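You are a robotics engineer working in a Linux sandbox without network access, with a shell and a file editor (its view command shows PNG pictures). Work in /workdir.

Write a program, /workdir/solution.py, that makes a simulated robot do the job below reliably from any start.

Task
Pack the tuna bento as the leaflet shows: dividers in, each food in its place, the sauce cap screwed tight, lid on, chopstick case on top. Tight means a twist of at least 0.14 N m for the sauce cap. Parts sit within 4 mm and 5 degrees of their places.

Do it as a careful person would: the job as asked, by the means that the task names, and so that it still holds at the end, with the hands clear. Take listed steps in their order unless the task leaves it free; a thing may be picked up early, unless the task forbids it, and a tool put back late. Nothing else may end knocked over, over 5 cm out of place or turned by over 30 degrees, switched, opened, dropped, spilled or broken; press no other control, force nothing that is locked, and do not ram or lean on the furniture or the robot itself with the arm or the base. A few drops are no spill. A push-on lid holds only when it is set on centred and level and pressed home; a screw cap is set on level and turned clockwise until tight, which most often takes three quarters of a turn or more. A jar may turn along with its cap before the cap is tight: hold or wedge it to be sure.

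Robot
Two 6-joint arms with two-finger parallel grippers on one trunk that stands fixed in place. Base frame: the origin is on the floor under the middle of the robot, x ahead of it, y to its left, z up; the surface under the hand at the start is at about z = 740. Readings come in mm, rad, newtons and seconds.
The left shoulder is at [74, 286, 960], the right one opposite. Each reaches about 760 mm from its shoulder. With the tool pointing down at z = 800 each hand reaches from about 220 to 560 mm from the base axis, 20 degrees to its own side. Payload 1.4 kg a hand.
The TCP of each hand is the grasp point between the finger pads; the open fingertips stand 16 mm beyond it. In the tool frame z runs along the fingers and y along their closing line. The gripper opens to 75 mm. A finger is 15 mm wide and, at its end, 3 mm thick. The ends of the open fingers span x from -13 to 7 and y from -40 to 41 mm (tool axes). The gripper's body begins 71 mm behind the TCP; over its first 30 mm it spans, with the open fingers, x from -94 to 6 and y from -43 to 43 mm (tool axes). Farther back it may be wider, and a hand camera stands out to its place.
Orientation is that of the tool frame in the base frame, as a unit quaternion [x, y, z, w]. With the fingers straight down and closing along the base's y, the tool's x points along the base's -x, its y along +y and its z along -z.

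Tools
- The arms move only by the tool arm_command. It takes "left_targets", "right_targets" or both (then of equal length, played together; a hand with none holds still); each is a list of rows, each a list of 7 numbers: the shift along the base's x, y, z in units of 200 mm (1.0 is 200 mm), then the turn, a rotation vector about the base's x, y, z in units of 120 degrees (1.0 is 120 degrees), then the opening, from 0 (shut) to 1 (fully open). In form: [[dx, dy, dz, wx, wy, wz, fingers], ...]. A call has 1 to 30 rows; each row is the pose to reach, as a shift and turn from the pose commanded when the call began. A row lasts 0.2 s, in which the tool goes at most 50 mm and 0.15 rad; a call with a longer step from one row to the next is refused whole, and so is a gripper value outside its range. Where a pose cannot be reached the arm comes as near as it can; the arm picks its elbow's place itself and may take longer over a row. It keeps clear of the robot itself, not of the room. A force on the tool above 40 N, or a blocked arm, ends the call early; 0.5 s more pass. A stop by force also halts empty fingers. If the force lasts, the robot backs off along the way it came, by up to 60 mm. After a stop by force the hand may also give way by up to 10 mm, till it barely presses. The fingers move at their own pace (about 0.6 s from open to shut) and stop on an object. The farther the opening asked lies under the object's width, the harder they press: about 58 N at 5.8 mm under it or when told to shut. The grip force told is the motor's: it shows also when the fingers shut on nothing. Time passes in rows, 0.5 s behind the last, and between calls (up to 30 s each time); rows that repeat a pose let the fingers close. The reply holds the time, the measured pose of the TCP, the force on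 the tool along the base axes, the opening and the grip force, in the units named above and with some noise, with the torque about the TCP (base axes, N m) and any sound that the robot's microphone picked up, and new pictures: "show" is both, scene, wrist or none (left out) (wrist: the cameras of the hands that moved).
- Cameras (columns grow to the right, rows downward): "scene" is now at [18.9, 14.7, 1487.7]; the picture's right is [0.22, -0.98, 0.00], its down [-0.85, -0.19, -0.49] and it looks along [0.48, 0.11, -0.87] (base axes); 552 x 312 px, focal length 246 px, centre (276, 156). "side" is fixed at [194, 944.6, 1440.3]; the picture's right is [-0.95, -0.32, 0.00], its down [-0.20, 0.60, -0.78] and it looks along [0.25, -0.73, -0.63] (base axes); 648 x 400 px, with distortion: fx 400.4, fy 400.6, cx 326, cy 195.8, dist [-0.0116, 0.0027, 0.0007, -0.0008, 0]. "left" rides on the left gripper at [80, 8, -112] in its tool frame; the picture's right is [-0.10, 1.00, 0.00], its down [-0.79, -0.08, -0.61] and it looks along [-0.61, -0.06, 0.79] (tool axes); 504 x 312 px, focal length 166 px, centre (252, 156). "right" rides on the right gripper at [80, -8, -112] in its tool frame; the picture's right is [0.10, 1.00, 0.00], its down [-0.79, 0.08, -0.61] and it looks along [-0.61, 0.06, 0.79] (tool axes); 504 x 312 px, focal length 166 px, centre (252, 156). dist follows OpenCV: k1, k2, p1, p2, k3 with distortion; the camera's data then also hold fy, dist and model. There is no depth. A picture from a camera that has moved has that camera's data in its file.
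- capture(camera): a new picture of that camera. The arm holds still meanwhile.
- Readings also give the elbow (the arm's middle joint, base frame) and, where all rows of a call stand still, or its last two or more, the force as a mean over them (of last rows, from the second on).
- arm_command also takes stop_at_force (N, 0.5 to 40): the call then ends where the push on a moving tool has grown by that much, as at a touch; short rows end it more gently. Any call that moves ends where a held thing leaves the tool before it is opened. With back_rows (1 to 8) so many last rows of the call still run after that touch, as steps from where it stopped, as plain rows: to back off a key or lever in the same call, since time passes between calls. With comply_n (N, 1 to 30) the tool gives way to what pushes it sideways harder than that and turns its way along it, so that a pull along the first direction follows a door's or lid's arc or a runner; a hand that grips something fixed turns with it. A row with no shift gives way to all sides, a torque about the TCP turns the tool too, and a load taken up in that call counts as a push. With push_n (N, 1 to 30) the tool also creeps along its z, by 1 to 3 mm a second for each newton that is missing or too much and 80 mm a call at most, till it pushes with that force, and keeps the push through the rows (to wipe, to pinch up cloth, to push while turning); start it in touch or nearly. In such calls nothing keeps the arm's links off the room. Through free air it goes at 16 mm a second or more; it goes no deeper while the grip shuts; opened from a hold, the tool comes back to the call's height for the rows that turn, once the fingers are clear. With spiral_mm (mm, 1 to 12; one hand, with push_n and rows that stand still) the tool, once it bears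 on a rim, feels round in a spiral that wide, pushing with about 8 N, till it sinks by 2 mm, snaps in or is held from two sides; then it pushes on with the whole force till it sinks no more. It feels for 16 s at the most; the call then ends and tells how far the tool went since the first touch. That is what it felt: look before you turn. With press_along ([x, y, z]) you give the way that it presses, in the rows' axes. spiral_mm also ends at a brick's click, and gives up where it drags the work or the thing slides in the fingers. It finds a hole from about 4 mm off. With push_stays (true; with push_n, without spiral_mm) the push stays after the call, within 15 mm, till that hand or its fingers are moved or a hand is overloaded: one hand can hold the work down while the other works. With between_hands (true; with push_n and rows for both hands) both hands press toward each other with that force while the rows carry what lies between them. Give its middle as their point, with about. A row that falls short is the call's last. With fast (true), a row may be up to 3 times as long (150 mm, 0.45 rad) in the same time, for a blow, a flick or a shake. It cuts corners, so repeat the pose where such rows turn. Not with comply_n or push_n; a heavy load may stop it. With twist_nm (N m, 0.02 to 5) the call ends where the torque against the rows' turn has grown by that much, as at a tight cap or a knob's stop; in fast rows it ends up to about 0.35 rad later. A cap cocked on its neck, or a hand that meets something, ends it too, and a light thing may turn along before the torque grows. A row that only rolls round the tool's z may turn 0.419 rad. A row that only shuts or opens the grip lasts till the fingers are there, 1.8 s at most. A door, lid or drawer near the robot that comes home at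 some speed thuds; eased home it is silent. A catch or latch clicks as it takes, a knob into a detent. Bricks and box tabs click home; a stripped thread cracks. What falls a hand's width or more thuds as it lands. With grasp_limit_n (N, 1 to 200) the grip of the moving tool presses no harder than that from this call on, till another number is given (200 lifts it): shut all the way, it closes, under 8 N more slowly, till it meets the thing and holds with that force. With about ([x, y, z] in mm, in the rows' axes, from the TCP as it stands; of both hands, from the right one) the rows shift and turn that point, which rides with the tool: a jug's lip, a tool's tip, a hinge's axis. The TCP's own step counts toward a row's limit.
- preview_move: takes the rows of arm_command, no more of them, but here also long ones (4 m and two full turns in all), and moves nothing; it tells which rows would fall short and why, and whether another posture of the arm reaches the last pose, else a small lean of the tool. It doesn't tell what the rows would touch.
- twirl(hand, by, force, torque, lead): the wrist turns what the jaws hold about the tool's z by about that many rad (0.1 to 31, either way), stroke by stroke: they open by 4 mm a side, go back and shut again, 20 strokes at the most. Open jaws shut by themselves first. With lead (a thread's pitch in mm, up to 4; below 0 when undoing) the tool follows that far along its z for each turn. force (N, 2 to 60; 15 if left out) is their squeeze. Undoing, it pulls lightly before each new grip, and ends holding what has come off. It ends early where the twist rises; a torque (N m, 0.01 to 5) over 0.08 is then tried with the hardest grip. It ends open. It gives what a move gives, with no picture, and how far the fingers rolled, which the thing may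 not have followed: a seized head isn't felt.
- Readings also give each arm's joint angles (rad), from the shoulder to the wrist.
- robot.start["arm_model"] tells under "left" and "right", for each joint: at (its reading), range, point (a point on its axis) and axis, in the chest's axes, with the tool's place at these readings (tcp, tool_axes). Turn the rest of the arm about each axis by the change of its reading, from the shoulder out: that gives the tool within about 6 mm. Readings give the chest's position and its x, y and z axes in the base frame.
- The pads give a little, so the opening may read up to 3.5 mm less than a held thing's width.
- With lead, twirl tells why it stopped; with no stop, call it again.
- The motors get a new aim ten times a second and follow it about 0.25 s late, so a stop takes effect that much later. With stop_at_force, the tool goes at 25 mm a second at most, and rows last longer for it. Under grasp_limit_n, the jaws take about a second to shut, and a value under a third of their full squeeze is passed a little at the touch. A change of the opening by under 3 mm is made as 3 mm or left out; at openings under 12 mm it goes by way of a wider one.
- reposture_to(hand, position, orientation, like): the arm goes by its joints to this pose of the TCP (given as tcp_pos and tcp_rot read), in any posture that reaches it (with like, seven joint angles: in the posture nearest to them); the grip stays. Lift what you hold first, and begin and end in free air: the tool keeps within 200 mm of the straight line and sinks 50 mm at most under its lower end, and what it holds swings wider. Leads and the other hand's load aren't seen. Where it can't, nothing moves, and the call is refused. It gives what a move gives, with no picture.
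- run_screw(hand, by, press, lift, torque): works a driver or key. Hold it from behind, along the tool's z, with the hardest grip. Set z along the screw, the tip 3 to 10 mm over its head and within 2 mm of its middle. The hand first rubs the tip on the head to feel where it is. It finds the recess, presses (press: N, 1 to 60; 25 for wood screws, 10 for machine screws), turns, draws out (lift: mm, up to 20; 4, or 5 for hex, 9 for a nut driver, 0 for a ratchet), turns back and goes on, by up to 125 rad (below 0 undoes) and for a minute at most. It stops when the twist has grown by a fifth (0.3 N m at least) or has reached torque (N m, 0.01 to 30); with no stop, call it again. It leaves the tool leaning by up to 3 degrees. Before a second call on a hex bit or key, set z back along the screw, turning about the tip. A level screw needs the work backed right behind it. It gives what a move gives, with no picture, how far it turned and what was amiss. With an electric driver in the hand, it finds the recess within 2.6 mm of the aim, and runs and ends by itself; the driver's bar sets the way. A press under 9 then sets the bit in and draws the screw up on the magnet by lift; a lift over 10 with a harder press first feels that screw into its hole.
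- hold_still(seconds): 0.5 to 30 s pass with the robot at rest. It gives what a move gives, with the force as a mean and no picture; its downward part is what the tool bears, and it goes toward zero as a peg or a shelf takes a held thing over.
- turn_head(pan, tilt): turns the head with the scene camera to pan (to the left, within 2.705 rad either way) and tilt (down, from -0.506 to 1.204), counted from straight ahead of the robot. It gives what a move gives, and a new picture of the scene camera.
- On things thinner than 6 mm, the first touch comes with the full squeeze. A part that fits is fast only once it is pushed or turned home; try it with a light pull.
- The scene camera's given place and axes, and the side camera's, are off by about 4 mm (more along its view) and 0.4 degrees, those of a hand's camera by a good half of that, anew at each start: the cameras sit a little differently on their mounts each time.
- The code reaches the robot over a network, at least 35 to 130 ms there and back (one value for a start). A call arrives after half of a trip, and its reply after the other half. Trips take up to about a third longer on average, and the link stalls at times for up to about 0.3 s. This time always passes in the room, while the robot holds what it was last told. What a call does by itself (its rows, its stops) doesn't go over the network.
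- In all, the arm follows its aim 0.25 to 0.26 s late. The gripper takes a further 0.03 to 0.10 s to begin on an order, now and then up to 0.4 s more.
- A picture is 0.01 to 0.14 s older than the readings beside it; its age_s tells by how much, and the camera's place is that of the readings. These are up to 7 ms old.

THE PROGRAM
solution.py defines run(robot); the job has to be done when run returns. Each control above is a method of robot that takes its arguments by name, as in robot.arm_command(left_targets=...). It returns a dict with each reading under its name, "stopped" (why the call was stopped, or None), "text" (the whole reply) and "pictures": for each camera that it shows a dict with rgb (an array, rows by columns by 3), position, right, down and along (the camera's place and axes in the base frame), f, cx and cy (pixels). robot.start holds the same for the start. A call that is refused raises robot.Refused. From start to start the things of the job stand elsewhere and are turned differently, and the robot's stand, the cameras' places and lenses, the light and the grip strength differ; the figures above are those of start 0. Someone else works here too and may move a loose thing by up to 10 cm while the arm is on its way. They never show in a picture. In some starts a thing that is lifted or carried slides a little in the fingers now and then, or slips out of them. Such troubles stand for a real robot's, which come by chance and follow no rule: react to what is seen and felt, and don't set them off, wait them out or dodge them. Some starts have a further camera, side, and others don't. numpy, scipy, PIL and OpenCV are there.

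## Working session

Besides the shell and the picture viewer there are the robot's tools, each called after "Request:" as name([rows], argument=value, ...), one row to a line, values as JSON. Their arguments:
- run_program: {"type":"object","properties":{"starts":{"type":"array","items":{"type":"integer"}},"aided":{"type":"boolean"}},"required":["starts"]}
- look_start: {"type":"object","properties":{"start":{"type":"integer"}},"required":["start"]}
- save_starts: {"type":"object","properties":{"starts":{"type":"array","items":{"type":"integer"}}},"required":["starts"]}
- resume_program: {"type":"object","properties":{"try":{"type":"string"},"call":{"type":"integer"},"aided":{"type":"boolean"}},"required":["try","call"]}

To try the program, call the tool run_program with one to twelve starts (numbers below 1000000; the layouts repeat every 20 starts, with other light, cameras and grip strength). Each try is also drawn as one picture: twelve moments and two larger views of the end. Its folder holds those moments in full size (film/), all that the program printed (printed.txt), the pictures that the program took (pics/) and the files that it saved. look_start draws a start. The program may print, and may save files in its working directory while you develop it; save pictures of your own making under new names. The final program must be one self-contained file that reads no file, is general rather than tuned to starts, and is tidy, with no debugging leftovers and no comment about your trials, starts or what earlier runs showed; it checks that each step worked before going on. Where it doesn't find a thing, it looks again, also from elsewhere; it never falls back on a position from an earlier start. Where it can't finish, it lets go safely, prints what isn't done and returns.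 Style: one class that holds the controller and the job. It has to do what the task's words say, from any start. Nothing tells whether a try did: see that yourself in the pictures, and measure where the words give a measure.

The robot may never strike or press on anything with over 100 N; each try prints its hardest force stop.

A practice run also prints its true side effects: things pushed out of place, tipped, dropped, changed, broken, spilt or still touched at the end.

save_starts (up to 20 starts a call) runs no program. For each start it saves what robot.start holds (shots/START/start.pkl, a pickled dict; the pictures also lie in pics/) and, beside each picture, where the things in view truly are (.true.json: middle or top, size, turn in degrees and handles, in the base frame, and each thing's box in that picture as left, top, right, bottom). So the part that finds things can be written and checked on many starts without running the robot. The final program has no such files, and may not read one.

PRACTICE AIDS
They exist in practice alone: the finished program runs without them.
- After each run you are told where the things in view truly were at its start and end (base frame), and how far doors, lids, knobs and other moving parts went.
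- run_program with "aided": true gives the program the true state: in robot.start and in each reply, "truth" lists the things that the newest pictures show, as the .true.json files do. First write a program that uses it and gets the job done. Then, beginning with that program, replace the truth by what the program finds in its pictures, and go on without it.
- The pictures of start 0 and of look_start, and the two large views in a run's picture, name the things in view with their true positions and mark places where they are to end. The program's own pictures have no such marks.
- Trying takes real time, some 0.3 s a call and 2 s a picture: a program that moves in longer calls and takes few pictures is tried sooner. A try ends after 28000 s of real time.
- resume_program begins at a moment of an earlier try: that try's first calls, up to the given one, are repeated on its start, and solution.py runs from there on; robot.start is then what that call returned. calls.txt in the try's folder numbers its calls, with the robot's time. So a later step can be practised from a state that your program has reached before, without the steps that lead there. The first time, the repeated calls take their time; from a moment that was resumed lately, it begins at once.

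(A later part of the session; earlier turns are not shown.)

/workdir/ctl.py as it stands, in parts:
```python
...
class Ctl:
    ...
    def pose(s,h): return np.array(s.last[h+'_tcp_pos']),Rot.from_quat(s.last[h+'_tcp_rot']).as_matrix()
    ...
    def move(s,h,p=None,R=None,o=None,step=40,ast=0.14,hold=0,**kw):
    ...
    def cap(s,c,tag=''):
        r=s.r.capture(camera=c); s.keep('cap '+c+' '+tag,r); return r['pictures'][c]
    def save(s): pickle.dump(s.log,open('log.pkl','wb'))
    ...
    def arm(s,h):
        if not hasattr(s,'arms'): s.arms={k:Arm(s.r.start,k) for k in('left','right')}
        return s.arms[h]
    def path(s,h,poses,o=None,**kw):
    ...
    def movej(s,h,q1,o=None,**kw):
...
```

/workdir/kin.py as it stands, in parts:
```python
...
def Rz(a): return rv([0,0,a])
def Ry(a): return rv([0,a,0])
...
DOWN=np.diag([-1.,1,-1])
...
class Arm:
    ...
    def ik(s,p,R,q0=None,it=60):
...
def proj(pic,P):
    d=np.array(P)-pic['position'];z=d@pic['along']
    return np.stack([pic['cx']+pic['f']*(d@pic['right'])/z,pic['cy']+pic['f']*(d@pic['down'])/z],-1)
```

Request:
run_program(starts=[4], aided=true)

```text
start 4: the program ran to its end; ended at 144 s after 187 calls; force stops 0; side effects: none; picture: runs/005_start4/film.png
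truly, at the start (base frame, mm): bento box middle [470.0, 20.0, 777.0], turned -90.0 degrees; long divider middle [343.0, 20.0, 767.0], turned -90.0 degrees; bento lid middle [344.0, 408.0, 761.0], turned 9.0 degrees; short divider middle [305.0, 20.0, 767.0], turned -90.0 degrees; short divider middle [267.0, 20.0, 767.0], turned -90.0 degrees; rice ball middle [601.0, -179.0, 754.0], turned 128.0 degrees; omelette slice middle [410.0, -382.0, 761.0], turned -42.0 degrees; cucumber roll middle [224.0, -105.0, 757.0], turned -155.0 degrees; rice ball middle [589.0, -266.0, 760.0], turned 82.0 degrees; omelette slice middle [541.0, -374.0, 761.0], turned 114.0 degrees; cucumber roll middle [271.0, -264.0, 762.0], turned 25.0 degrees; seared tuna slice middle [292.0, -363.0, 758.0], turned 40.0 degrees; seared tuna slice middle [430.0, -265.0, 758.0], turned -90.0 degrees; seared tuna slice middle [514.0, -289.0, 758.0], turned 47.0 degrees; bean cup middle [258.0, -167.0, 763.0], turned 153.0 degrees; ginger cup middle [340.0, -152.0, 763.0], turned 27.0 degrees
truly, at the end (base frame, mm): bento box middle [470.0, 20.0, 777.0], turned -90.0 degrees; long divider middle [343.0, 20.0, 767.0], turned -90.0 degrees; bento lid middle [344.0, 408.0, 761.0], turned 9.0 degrees; short divider middle [305.0, 20.0, 767.0], turned -90.0 degrees; short divider middle [267.0, 20.0, 767.0], turned -90.0 degrees; rice ball middle [601.0, -179.0, 754.0], turned 128.0 degrees; omelette slice middle [410.0, -382.0, 761.0], turned -42.0 degrees; cucumber roll middle [224.0, -105.0, 757.0], turned -155.0 degrees; rice ball middle [589.0, -266.0, 760.0], turned 82.0 degrees; omelette slice middle [541.0, -374.0, 761.0], turned 114.0 degrees; cucumber roll middle [271.0, -264.0, 762.0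], turned 25.0 degrees; seared tuna slice middle [292.0, -363.0, 758.0], turned 40.0 degrees; seared tuna slice middle [430.0, -265.0, 758.0], turned -90.0 degrees; seared tuna slice middle [514.0, -289.0, 758.0], turned 47.0 degrees; bean cup middle [258.0, -167.0, 763.0], turned 153.0 degrees; ginger cup middle [340.0, -152.0, 763.0], turned 27.0 degrees
```

```bash
cd /workdir; cat > tmp/sr.py <<'E'
import sys; sys.path.insert(0,'/workdir')
from kin import *
import pickle,cv2
L=pickle.load(open(sys.argv[1]+'/log.pkl','rb'))
out,O,ex,ey,n=pickle.load(open('tmp/leafposes.pkl','rb'))
panels={1:(62,90),2:(160,90),3:(258,90),4:(356,90),5:(62,172),6:(160,172),7:(258,172),8:(356,172),9:(62,252),10:(185,252),11:(335,252)}
K=4
def H(pic,c,hw,hh):
    q=np.array([[0,0],[2*hw,0],[2*hw,2*hh],[0,2*hh]],float)
    uv=proj(pic,np.array([O+ex*(c[0]-hw+a)+ey*(c[1]-hh+b) for a,b in q]))
    return cv2.getPerspectiveTransform((q*K).astype('f4'),uv.astype('f4'))
ims=[]
for k,c in panels.items():
    pics=[r['pictures'][t.split()[1]] for t,r,_ in L if t.endswith(f'panel{k}')]
    ims.append(cv2.warpPerspective(pics[0]['rgb'][...,::-1],H(pics[0],c,62,52),(124*K,104*K),flags=cv2.INTER_CUBIC|cv2.WARP_INVERSE_MAP))
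ims.append(cv2.resize(pics[0]['rgb'][...,::-1],(124*K,104*K)))
cv2.imwrite('tmp/a.png',np.vstack([np.hstack(ims[i*4:i*4+4]) for i in range(3)]))
E
python3 tmp/sr.py runs/005_start4
```

```text
(no output)
```

View /workdir/tmp/a.png

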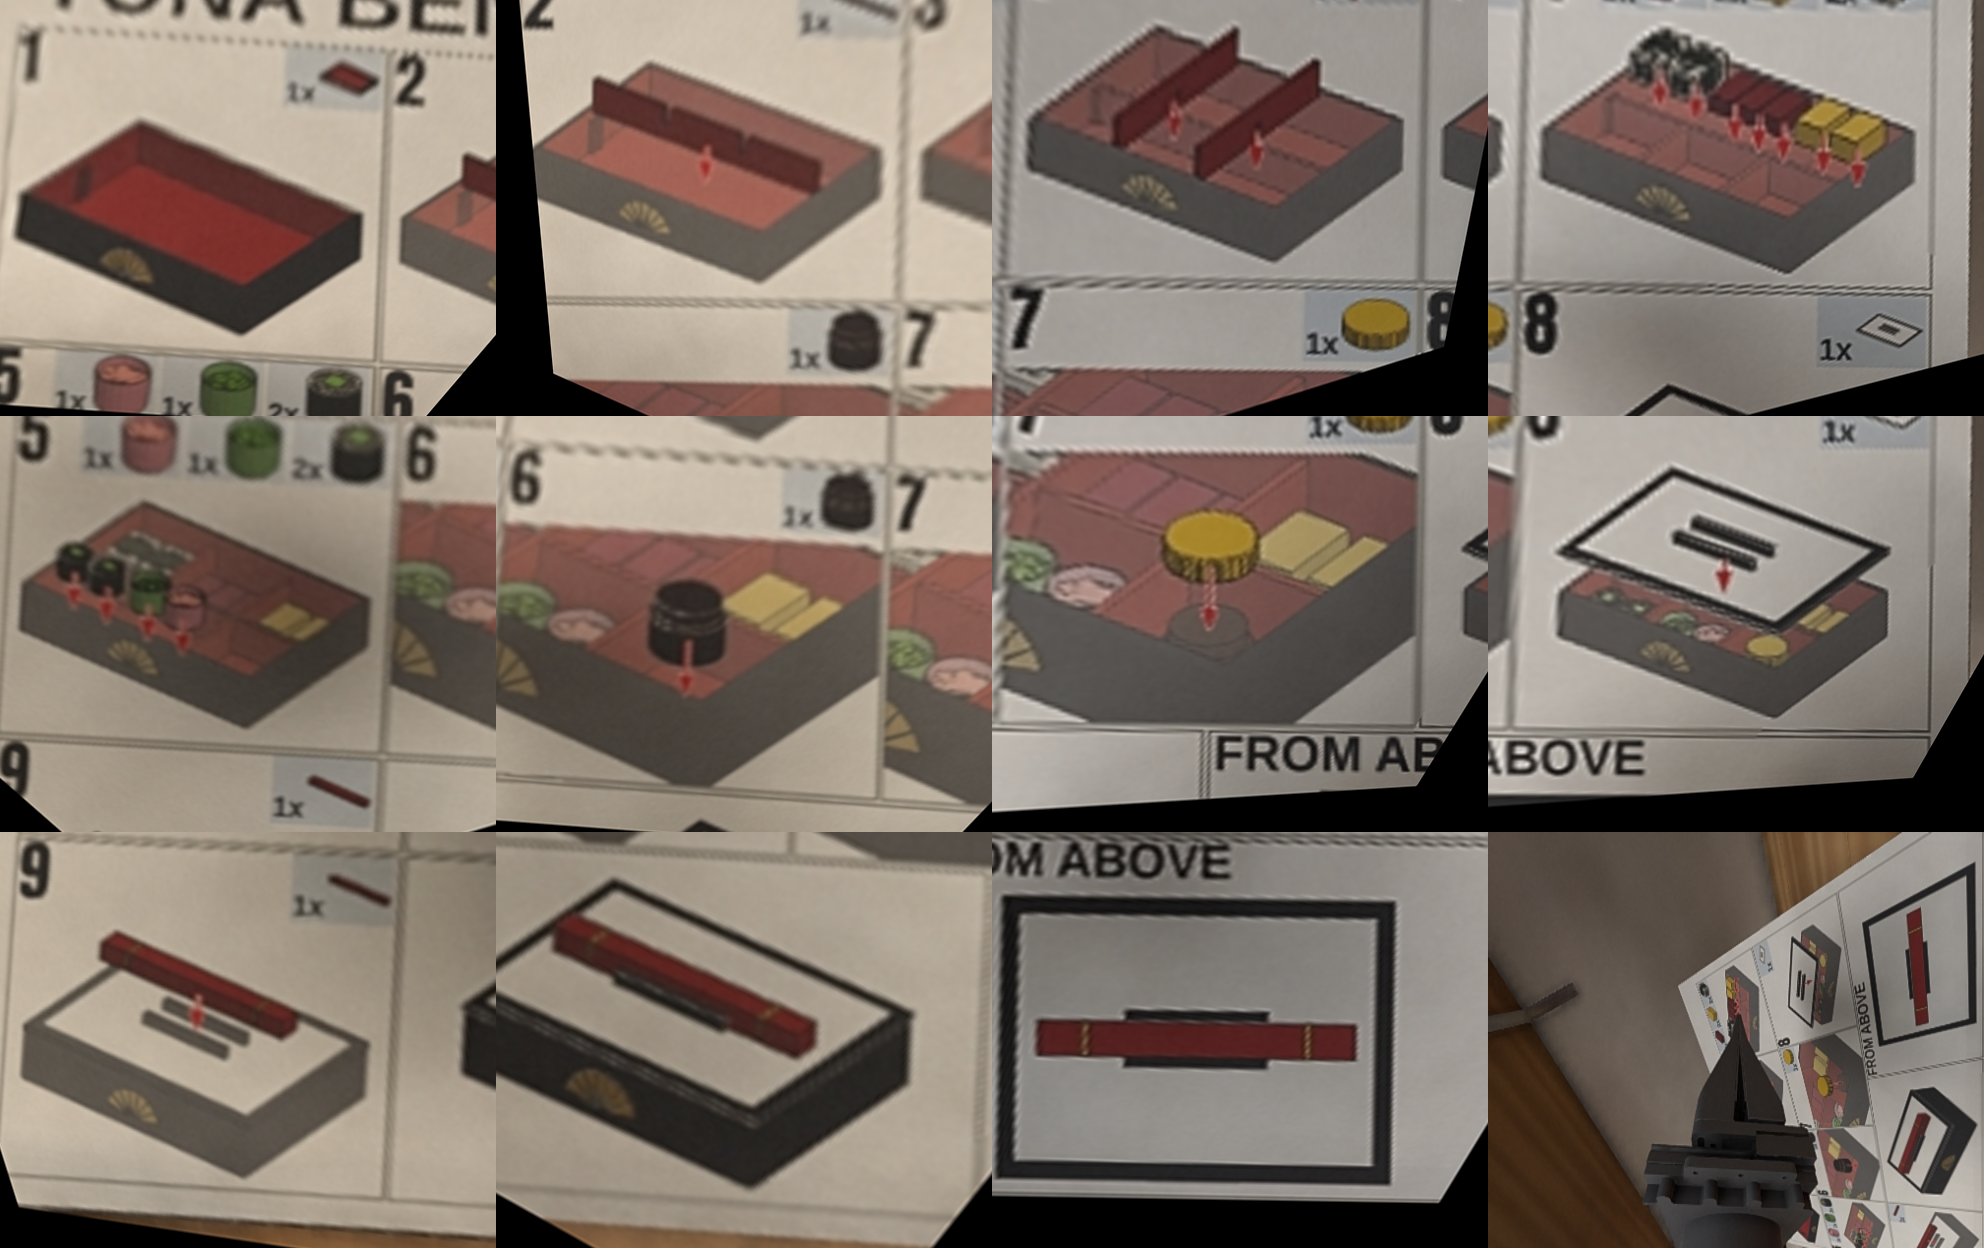

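```bash
cd /workdir; cat > tmp/sr2.py <<'E'
exec(open('tmp/sr.py').read().split('ims=[]')[0])
import scipy.sparse as sp
from scipy.sparse.linalg import lsqr
K=6
res={}
for k in (3,4,5,6,7,8):
    c=panels[k]; hw,hh=60,50; size=(2*hw*K,2*hh*K)
    pics=[r['pictures'][t.split()[1]] for t,r,_ in L if t.endswith(f'panel{k}')]
    Hs=[H(p,c,hw,hh) for p in pics]
    def warp(p,Hm,fl=cv2.INTER_CUBIC): return cv2.warpPerspective(p,Hm,size,flags=fl|cv2.WARP_INVERSE_MAP)
    m0=np.full((312,504),255,np.uint8); m0[128:,215:290]=0; m0[170:,130:380]=0
    def g(x):
        x=cv2.cvtColor(x,cv2.COLOR_RGB2GRAY).astype('f4'); return cv2.GaussianBlur(x,(0,0),3)-cv2.GaussianBlur(x,(0,0),30)
    ref=warp(pics[0]['rgb'],Hs[0]); good=[]
    for rnd in range(2):
        good=[];ws=[];ms=[]
        for i,p in enumerate(pics):
            w=warp(p['rgb'],Hs[i]); m=cv2.erode(warp(m0,Hs[i],cv2.INTER_NEAREST),np.ones((25,25)))
            sh,_=cv2.phaseCorrelate(g(ref),g(w)*(m>0),cv2.createHanningWindow(size,cv2.CV_32F)) if rnd==0 else((0,0),0)
            W=np.array([[1,0,sh[0]],[0,1,sh[1]],[0,0,1]],'f4')
            mm=m.copy(); mm[:40]=0;mm[-60:]=0;mm[:,:30]=0;mm[:,-50:]=0
            try: cc,W=cv2.findTransformECC(g(ref),g(w),W,cv2.MOTION_HOMOGRAPHY,(3,80,1e-6),mm,1)
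            except Exception as e: cc=0
            if cc>0.8:
                Hs[i]=Hs[i]@W; good.append(i); ws.append(warp(p['rgb'],Hs[i]).astype('f4')); ms.append(warp(m0,Hs[i],cv2.INTER_NEAREST)>0)
        ms=np.array(ms)[...,None]; ref=((np.array(ws)*ms).sum(0)/np.maximum(1,ms.sum(0))).clip(0,255).astype('u1')
    print(k,len(good),len(pics))
    X=ref.astype('f4'); S=5
    up=np.array([[S,0,(S-1)/2],[0,S,(S-1)/2],[0,0,1]])
    for it in range(14):
        acc=np.zeros_like(X);n_=np.zeros(X.shape[:2],'f4')
        for i in good:
            sim=cv2.warpPerspective(X,up@Hs[i],(504*S,312*S),flags=cv2.INTER_LINEAR,borderMode=cv2.BORDER_REPLICATE)
            sim=cv2.GaussianBlur(cv2.resize(sim,(504,312),interpolation=cv2.INTER_AREA),(0,0),0.65)
            e=pics[i]['rgb']-sim
            m=(warp(m0,Hs[i],cv2.INTER_NEAREST)>0)
            e=warp(e,Hs[i])*m[...,None]; e-=cv2.resize(cv2.GaussianBlur(cv2.resize(e,None,fx=.125,fy=.125,interpolation=cv2.INTER_AREA),(0,0),4),size)
            acc+=e*m[...,None];n_+=m
        X+=1.2*acc/np.maximum(n_,1)[...,None]
    res[k]=X; cv2.imwrite(f'tmp/panel{k}.png',(X*1.35).clip(0,255).astype('u1')[...,::-1])
cv2.imwrite('tmp/a.png',np.vstack([np.hstack([cv2.imread(f'tmp/panel{k}.png') for k in ks]) for ks in((3,4),(5,8))]))
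E
time python3 tmp/sr2.py runs/005_start4
```

```text
3 4 4
4 10 10
5 12 12
6 10 10
7 9 10
8 8 10
real	1m54.274s
user	1m38.137s
sys	0m10.365s
```

View /workdir/tmp/a.png

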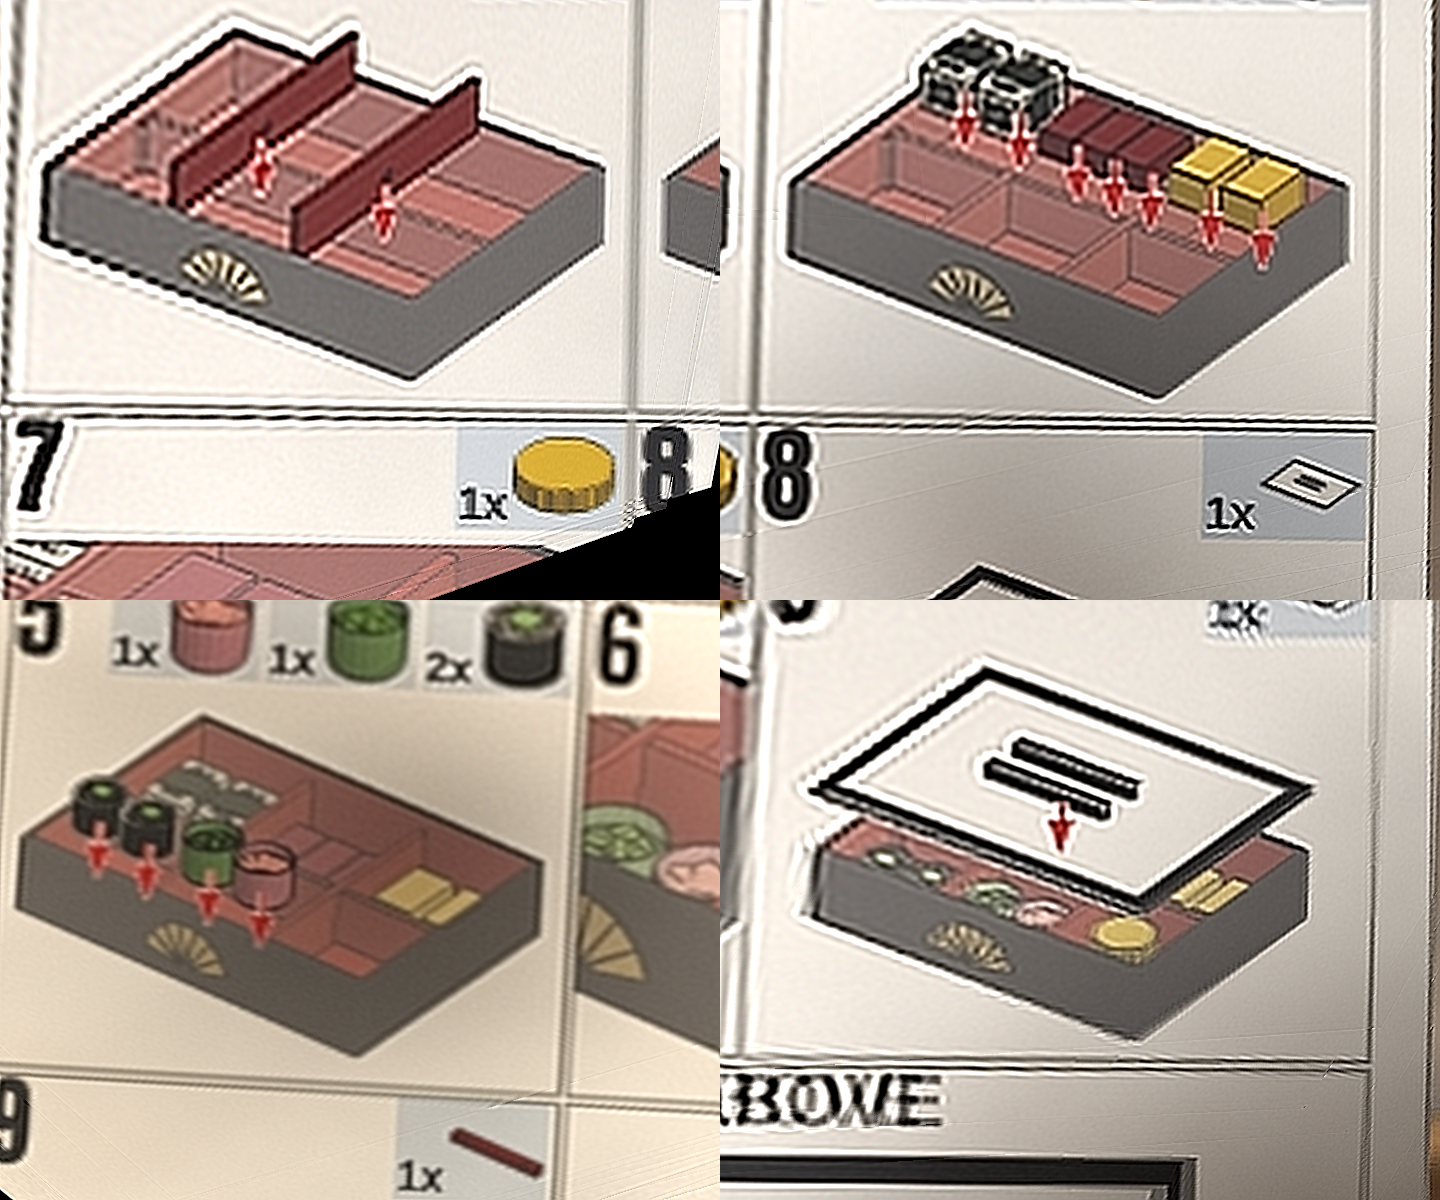

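```bash
cd /workdir; python3 - <<'E'
import cv2,numpy as np
cv2.imwrite('tmp/a.png',cv2.resize(np.hstack([cv2.imread(f'tmp/panel{k}.png')[:,:650] for k in (6,7)]),None,fx=1.4,fy=1.4,interpolation=cv2.INTER_CUBIC))
a=cv2.imread('tmp/panel4.png')[10:410,50:650]; b=cv2.imread('tmp/panel5.png')[90:470,0:600]
cv2.imwrite('tmp/b.png',cv2.resize(np.vstack([a,b]),None,fx=2,fy=2,interpolation=cv2.INTER_CUBIC))
E
```

```text
(no output)
```

View /workdir/tmp/a.png

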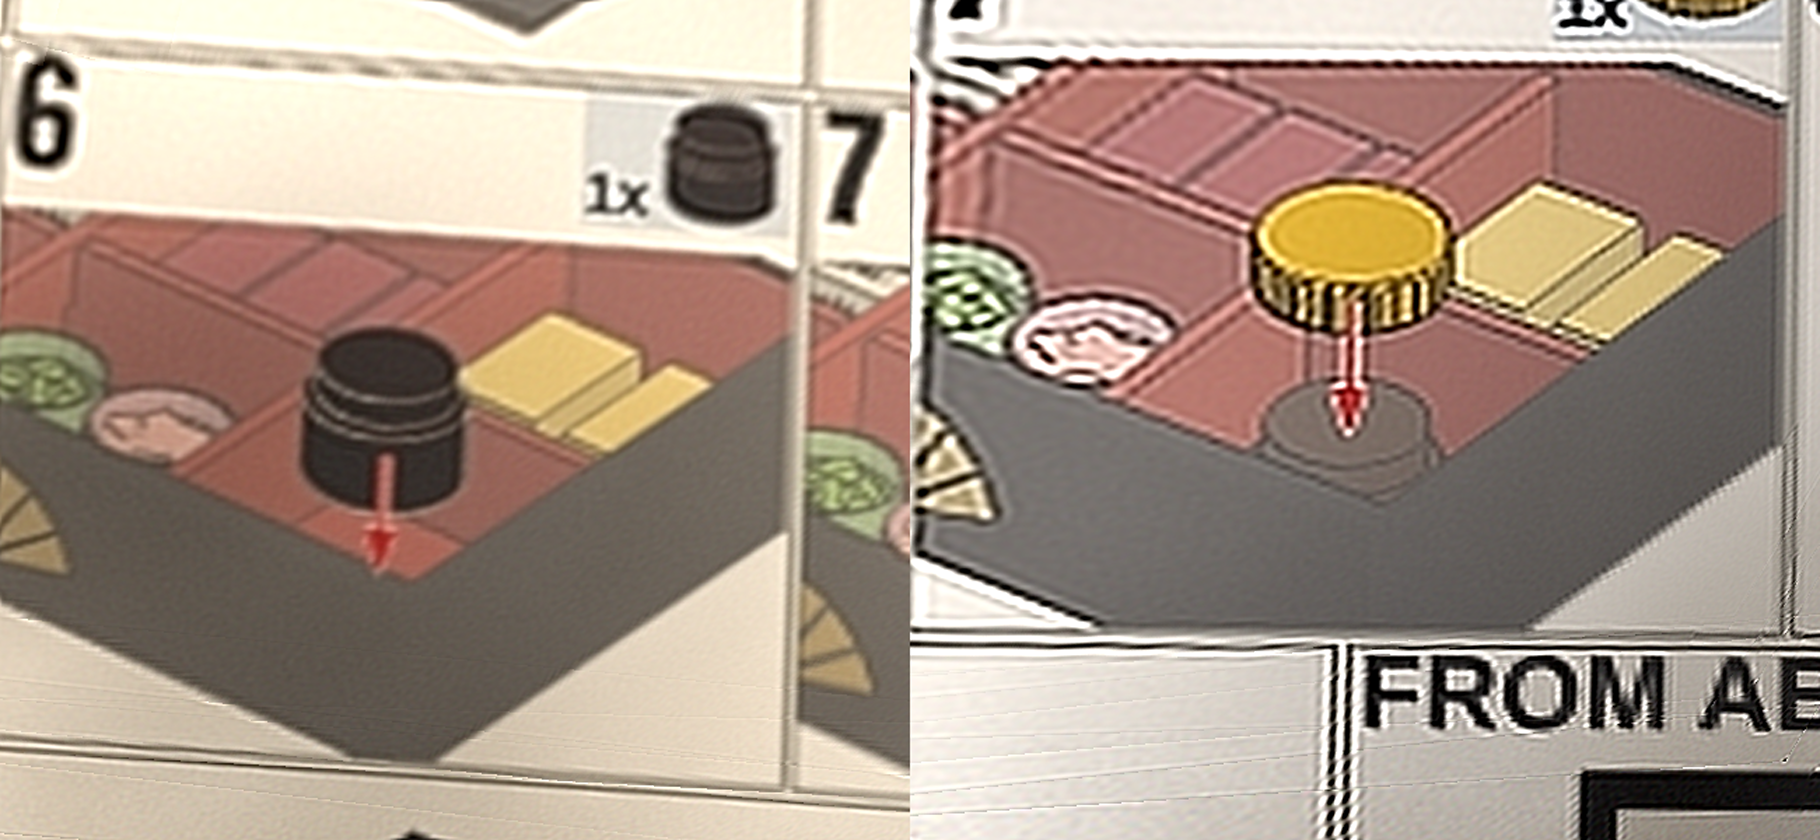

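View /workdir/tmp/b.png

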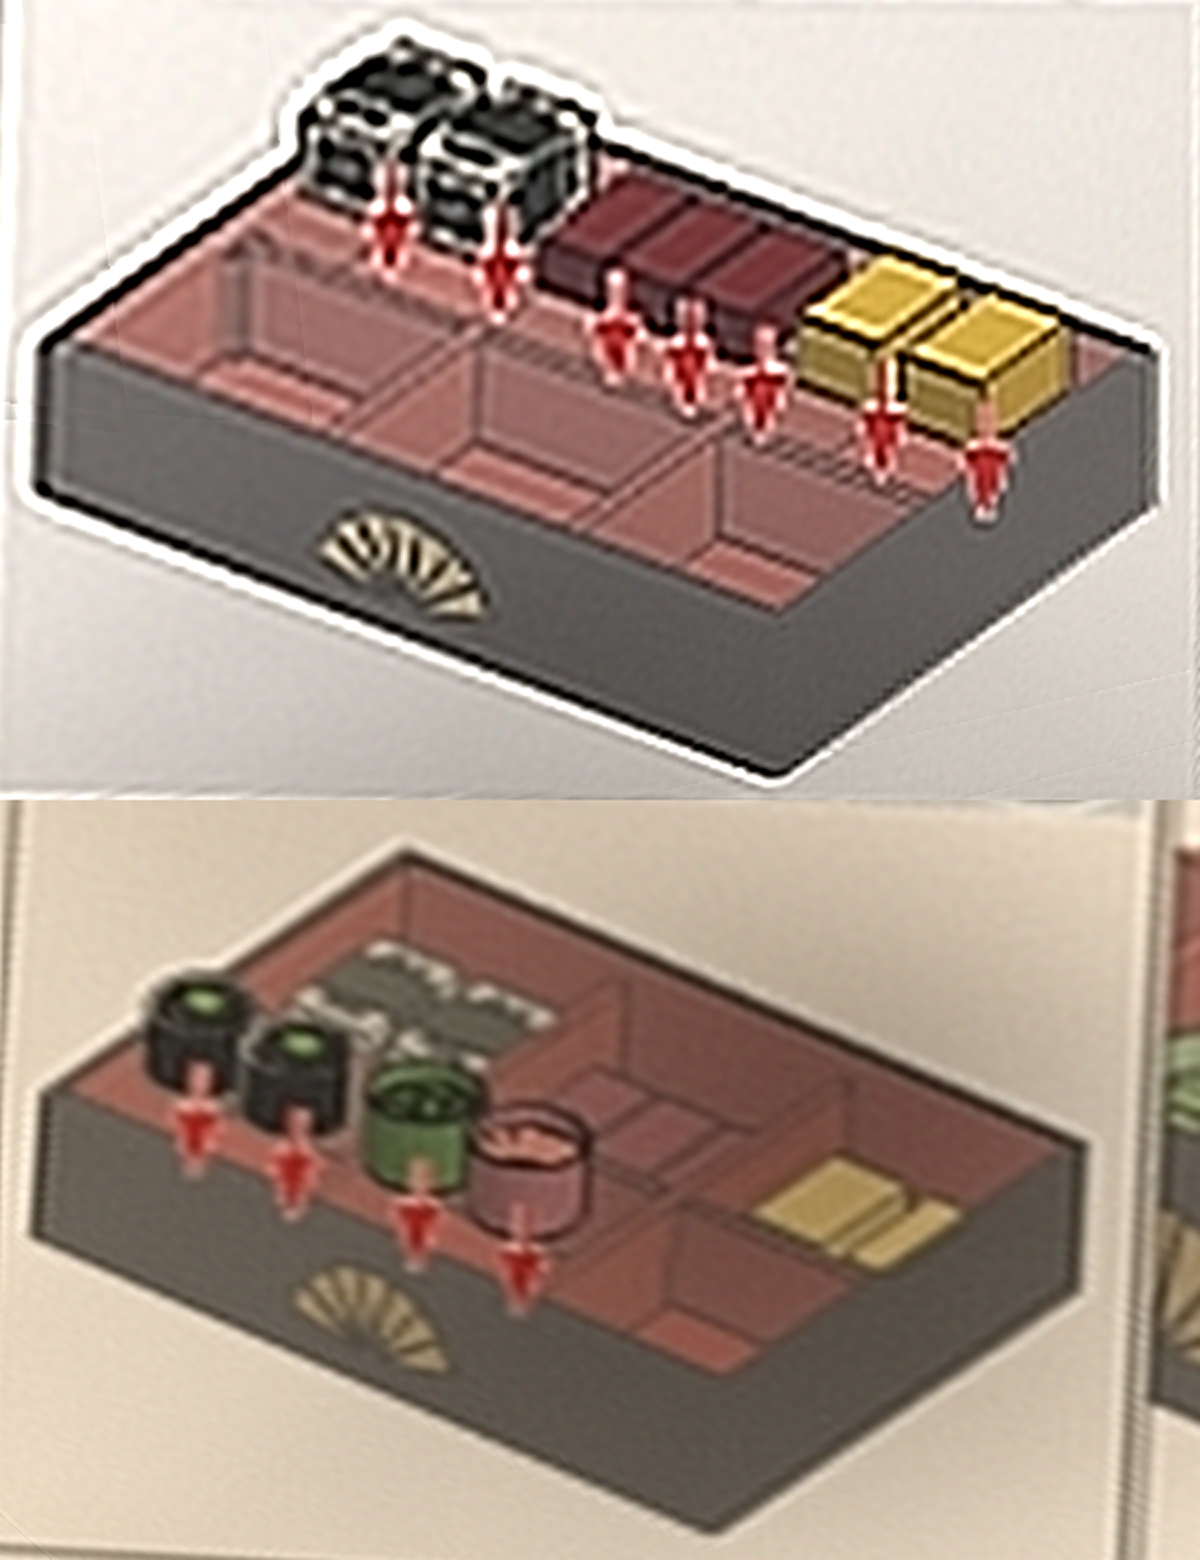

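```bash
cd /workdir; cat > tmp/fitleaf.py <<'E'
import numpy as np,cv2
from scipy.optimize import least_squares
A,B,Hh=123.2,87.7,55
def orth(P,a,e):
    P=np.array(P,float); return np.stack([P[...,0]*np.cos(a)+P[...,1]*np.sin(a),(P[...,0]*np.sin(a)-P[...,1]*np.cos(a))*np.sin(e)-P[...,2]*np.cos(e)],-1)
def hom(h,x):
    H=np.r_[h[:6],h[6:8]*1e-4,1].reshape(3,3); y=np.c_[x,np.ones(len(x))]@H.T; return y[:,:2]/y[:,2:]
names='a e floor ia ib du rowv lift om tu ri ro cu pitch'.split()
def pts(v):
    a,e,fl,ia,ib,du,rv,lift,om,tu,ri,ro,cu,pi=v; nan=np.nan
    p4=[((-A,-B,55),(38,342)),((-A,-B,0),(36,493)),((A,-B,0),(780,776)),((A,B,0),(1157,505)),((A,B,55),(1155,350)),((ia,-ib,55),(780,610)),
        ((du+2.5,-2.5,fl),(719,537)),((-du+2.5,-2.5,fl),(477,447)),((du+2.5,-2.5,fl+34),(720,443)),((-du+2.5,-2.5,fl+34),(478,347))]
    for u,x in zip([-pi-ri,-pi+ri,-tu,0,tu,pi-om,pi+om],[389,498,615,688,761,881,986]): p4.append(((u,rv,35),(x,nan)))
    p4+=[((pi+om+13,rv-21,fl+22+lift),(981,381)),((pi+om-13,rv-21,fl+22+lift),(902,352)),((pi+om+13,rv+21,fl+22+lift),(1069,320)),((pi-om-13,rv-21,fl+22+lift),(799,315)),((pi-om-13,rv+21,fl+22+lift),(888,254)),((-tu-11,rv-22,fl+16+lift),(535,238))]
    p5=[((-A,-B,55),(37,1095)),((-A,-B,0),(30,1236)),((A,-B,0),(712,1535)),((A,B,0),(1082,1293)),((A,B,55),(1087,1141)),((-A,B,55),(405,845)),((ia,-ib,55),(722,1374)),((du+2.5,-2.5,fl),(671,1301)),
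        ((pi-om-13,rv+21,fl+22),(836,1155)),((pi-om+13,rv+21,fl+22),(905,1186)),((pi-om-13,rv-21,fl+22),(747,1212)),((pi+om-13,rv+21,fl+22),(929,1196)),((-tu-11,rv+22,fl+16),(591,1070)),((-tu+11,rv+22,fl+16),(654,1096))]
    for u,x in zip([-pi-ro,-pi+ro,-cu,cu],[194,293,416,520]): p5.append(((u,-rv,35),(x,nan)))
    p5+=[((-pi-ro,-rv,fl+24+lift),(200,998)),((-pi+ro,-rv,fl+24+lift),(299,1043)),((-cu,-rv,fl+26+lift),(425,1093)),((cu,-rv,fl+26+lift),(530,1136))]
    p7=[((ia,-ib,55),(1382,506)),((A,B,55),(1895,140)),((pi-om-13,rv+21,fl+22),(1537,182)),((pi-om+13,rv+21,fl+22),(1641,220)),((pi-om+13,rv-21,fl+22),(1523,307)),((pi+om-13,rv+21,fl+22),(1675,232)),((-tu-11,rv+22,fl+16),(1186,79)),((-tu+11,rv+22,fl+16),(1275,110)),((cu,-rv,fl+26),(1097,340)),((pi,-rv,35),(1348,nan)),((du+2.5,ib,fl+34),(1553,81))]
    p7.pop(1)
    return p4,p5,p7
def res(x):
    out=[]
    for i,p in enumerate(pts(x[:14])):
        h=x[14+8*i:22+8*i]
        r=hom(h,orth([q[0] for q in p],*np.radians(x[:2])))-np.array([q[1] for q in p]); out.append(np.nan_to_num(r).ravel()); out.append(h[6:]*(0.3 if i<2 else 1))
    return np.concatenate(out)
x0=np.r_[35,30,3,119,84,40,42,50,17,24,18,18,19,81,[3.7,0,600,0,3.7,520,0,0],[3.5,0,560,0,3.5,1270,0,0],[5,0,1130,0,5,380,0,0]]
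r=least_squares(res,x0); J=r.jac; sd=np.sqrt(np.diag(np.linalg.pinv(J.T@J)))*1.5
for n,v,s in zip(names,r.x,sd): print(n,round(v,2),'+-',round(s,2))
print(np.abs(r.fun).max(),r.fun.std())
E
python3 tmp/fitleaf.py
```

```text
a 35.06 +- 0.16
e 34.05 +- 0.18
floor 6.93 +- 0.25
ia 119.6 +- 0.43
ib 84.34 +- 0.46
du 40.22 +- 0.21
rowv 43.23 +- 0.2
lift 45.52 +- 0.4
om 16.94 +- 0.12
tu 24.59 +- 0.23
ri 18.15 +- 0.36
ro 17.97 +- 0.27
cu 18.75 +- 0.25
pitch 81.3 +- 0.17
4.794062679303352 1.771522716264131
```

```bash
cd /workdir
cat > solution.py <<'E'
import os,sys,time
sys.path.insert(0,'/workdir')
from ctl import *
def run(robot):
    c=Ctl(robot)
    def view(h,tag,tgt,d=150,yaw=0,tilt=0,back=20):
        a=c.arm(h)
        R=Rz(np.radians(yaw))@Ry(-np.radians(tilt))@DOWN
        p=np.array(tgt,float)-R@[back,0,d-112]
        q,e=a.ik(p,R,c.q(h))
        if e>1: print('unreach',tag,e); return
        up=a.ik(c.cmd[h][0]+[0,0,max(0,880-c.cmd[h][0][2])],c.cmd[h][1],c.q(h))[0]
        c.movej(h,up); c.movej(h,q); c.cap(h,tag)
    c.cap('scene')
    qr,ql=c.q('right'),c.q('left')
    for tag,t in dict(tuna=(430,-265,766),om=(410,-382,772),bean=(258,-167,776),ginger=(340,-152,776),roll=(271,-264,774),cap=(345,-290,762)).items():
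        view('right',tag,t,170); view('right',tag,t,170,yaw=50,tilt=25)
    view('right','rice',(601,-179,770),170,yaw=10,tilt=35); view('right','rice',(589,-266,770),170,yaw=-30,tilt=40)
    view('right','pot',(500,-430,770),170,yaw=-10,tilt=25);view('right','pot',(500,-430,770),170,yaw=-60,tilt=35)
    view('right','div',(305,-20,780),170,yaw=0); view('right','div',(305,-20,780),170,yaw=70,tilt=15)
    view('right','box',(470,-20,780),200,yaw=30,tilt=25)
    c.movej('right',qr)
    view('left','box',(470,60,780),200,yaw=-20,tilt=20); view('left','box',(470,60,780),220,yaw=-90,tilt=0)
    view('left','div',(305,80,780),170,yaw=-80,tilt=0)
    view('left','lid',(344,408,772),230,yaw=0); view('left','lid',(344,408,772),170,yaw=60,tilt=25);view('left','lid',(344,330,772),170,yaw=50,tilt=35)
    view('left','case',(215,100,772),200,yaw=-30)
    c.movej('left',ql)
    c.save()
E
```

```text
(no output)
```

Request:
run_program(starts=[4], aided=true)

```text
start 4: the program ran to its end; ended at 90 s after 78 calls; force stops 0; side effects: none; picture: runs/006_start4/film.png
truly, at the start (base frame, mm): bento box middle [470.0, 20.0, 777.0], turned -90.0 degrees; long divider middle [343.0, 20.0, 767.0], turned -90.0 degrees; bento lid middle [344.0, 408.0, 761.0], turned 9.0 degrees; short divider middle [305.0, 20.0, 767.0], turned -90.0 degrees; short divider middle [267.0, 20.0, 767.0], turned -90.0 degrees; rice ball middle [601.0, -179.0, 754.0], turned 128.0 degrees; omelette slice middle [410.0, -382.0, 761.0], turned -42.0 degrees; cucumber roll middle [224.0, -105.0, 757.0], turned -155.0 degrees; rice ball middle [589.0, -266.0, 760.0], turned 82.0 degrees; omelette slice middle [541.0, -374.0, 761.0], turned 114.0 degrees; cucumber roll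 middle [271.0, -264.0, 762.0], turned 25.0 degrees; seared tuna slice middle [292.0, -363.0, 758.0], turned 40.0 degrees; seared tuna slice middle [430.0, -265.0, 758.0], turned -90.0 degrees; seared tuna slice middle [514.0, -289.0, 758.0], turned 47.0 degrees; bean cup middle [258.0, -167.0, 763.0], turned 153.0 degrees; ginger cup middle [340.0, -152.0, 763.0], turned 27.0 degrees
truly, at the end (base frame, mm): bento box middle [470.0, 20.0, 777.0], turned -90.0 degrees; long divider middle [343.0, 20.0, 767.0], turned -90.0 degrees; bento lid middle [344.0, 408.0, 761.0], turned 9.0 degrees; short divider middle [305.0, 20.0, 767.0], turned -90.0 degrees; short divider middle [267.0, 20.0, 767.0], turned -90.0 degrees; rice ball middle [601.0, -179.0, 754.0], turned 128.0 degrees; omelette slice middle [410.0, -382.0, 761.0], turned -42.0 degrees; cucumber roll middle [224.0, -105.0, 757.0], turned -155.0 degrees; rice ball middle [589.0, -266.0, 760.0], turned 82.0 degrees; omelette slice middle [541.0, -374.0, 761.0], turned 114.0 degrees; cucumber roll middle [271.0, -264.0, 762.0], turned 25.0 degrees; seared tuna slice middle [292.0, -363.0, 758.0], turned 40.0 degrees; seared tuna slice middle [486.0, -221.0, 758.0], turned -90.0 degrees; seared tuna slice middle [514.0, -289.0, 758.0], turned 47.0 degrees; bean cup middle [258.0, -167.0, 763.0], turned 153.0 degrees; ginger cup middle [340.0, -152.0, 763.0], turned 27.0 degrees
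unreach box 40.85656531862797
```

```bash
cd /workdir; cat > mont.py <<'E'
import sys,pickle,cv2,numpy as np
def pics(run): return [(t,r['pictures'][t.split()[1]],r) for t,r,_ in pickle.load(open(run+'/log.pkl','rb')) if t.startswith('cap')]
def grid(ims,n,out='tmp/a.png'):
    h=max(i.shape[0] for i in ims);w=max(i.shape[1] for i in ims)
    ims=[cv2.copyMakeBorder(i,0,h-i.shape[0],0,w-i.shape[1],0) for i in ims]
    ims+=[np.zeros_like(ims[0])]*(-len(ims)%n)
    cv2.imwrite(out,np.vstack([np.hstack(ims[i:i+n]) for i in range(0,len(ims),n)])[...,::-1])
def up(im,k): return cv2.resize(im,None,fx=k,fy=k,interpolation=cv2.INTER_CUBIC)
E
python3 -c "
from mont import *
P=pics('runs/006_start4')
print([(i,t) for i,(t,p,r) in enumerate(P)])
grid([up(p['rgb'][20:140,190:320],3) for t,p,r in P[1:17]],4)
grid([up(p['rgb'][:230],1.6) for t,p,r in P[17:]],2,'tmp/b.png')
"
```

```text
[(0, 'cap scene '), (1, 'cap right tuna'), (2, 'cap right tuna'), (3, 'cap right om'), (4, 'cap right om'), (5, 'cap right bean'), (6, 'cap right bean'), (7, 'cap right ginger'), (8, 'cap right ginger'), (9, 'cap right roll'), (10, 'cap right roll'), (11, 'cap right cap'), (12, 'cap right cap'), (13, 'cap right rice'), (14, 'cap right rice'), (15, 'cap right pot'), (16, 'cap right pot'), (17, 'cap right div'), (18, 'cap right div'), (19, 'cap right box'), (20, 'cap left box'), (21, 'cap left div'), (22, 'cap left lid'), (23, 'cap left lid'), (24, 'cap left lid'), (25, 'cap left case')]
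```

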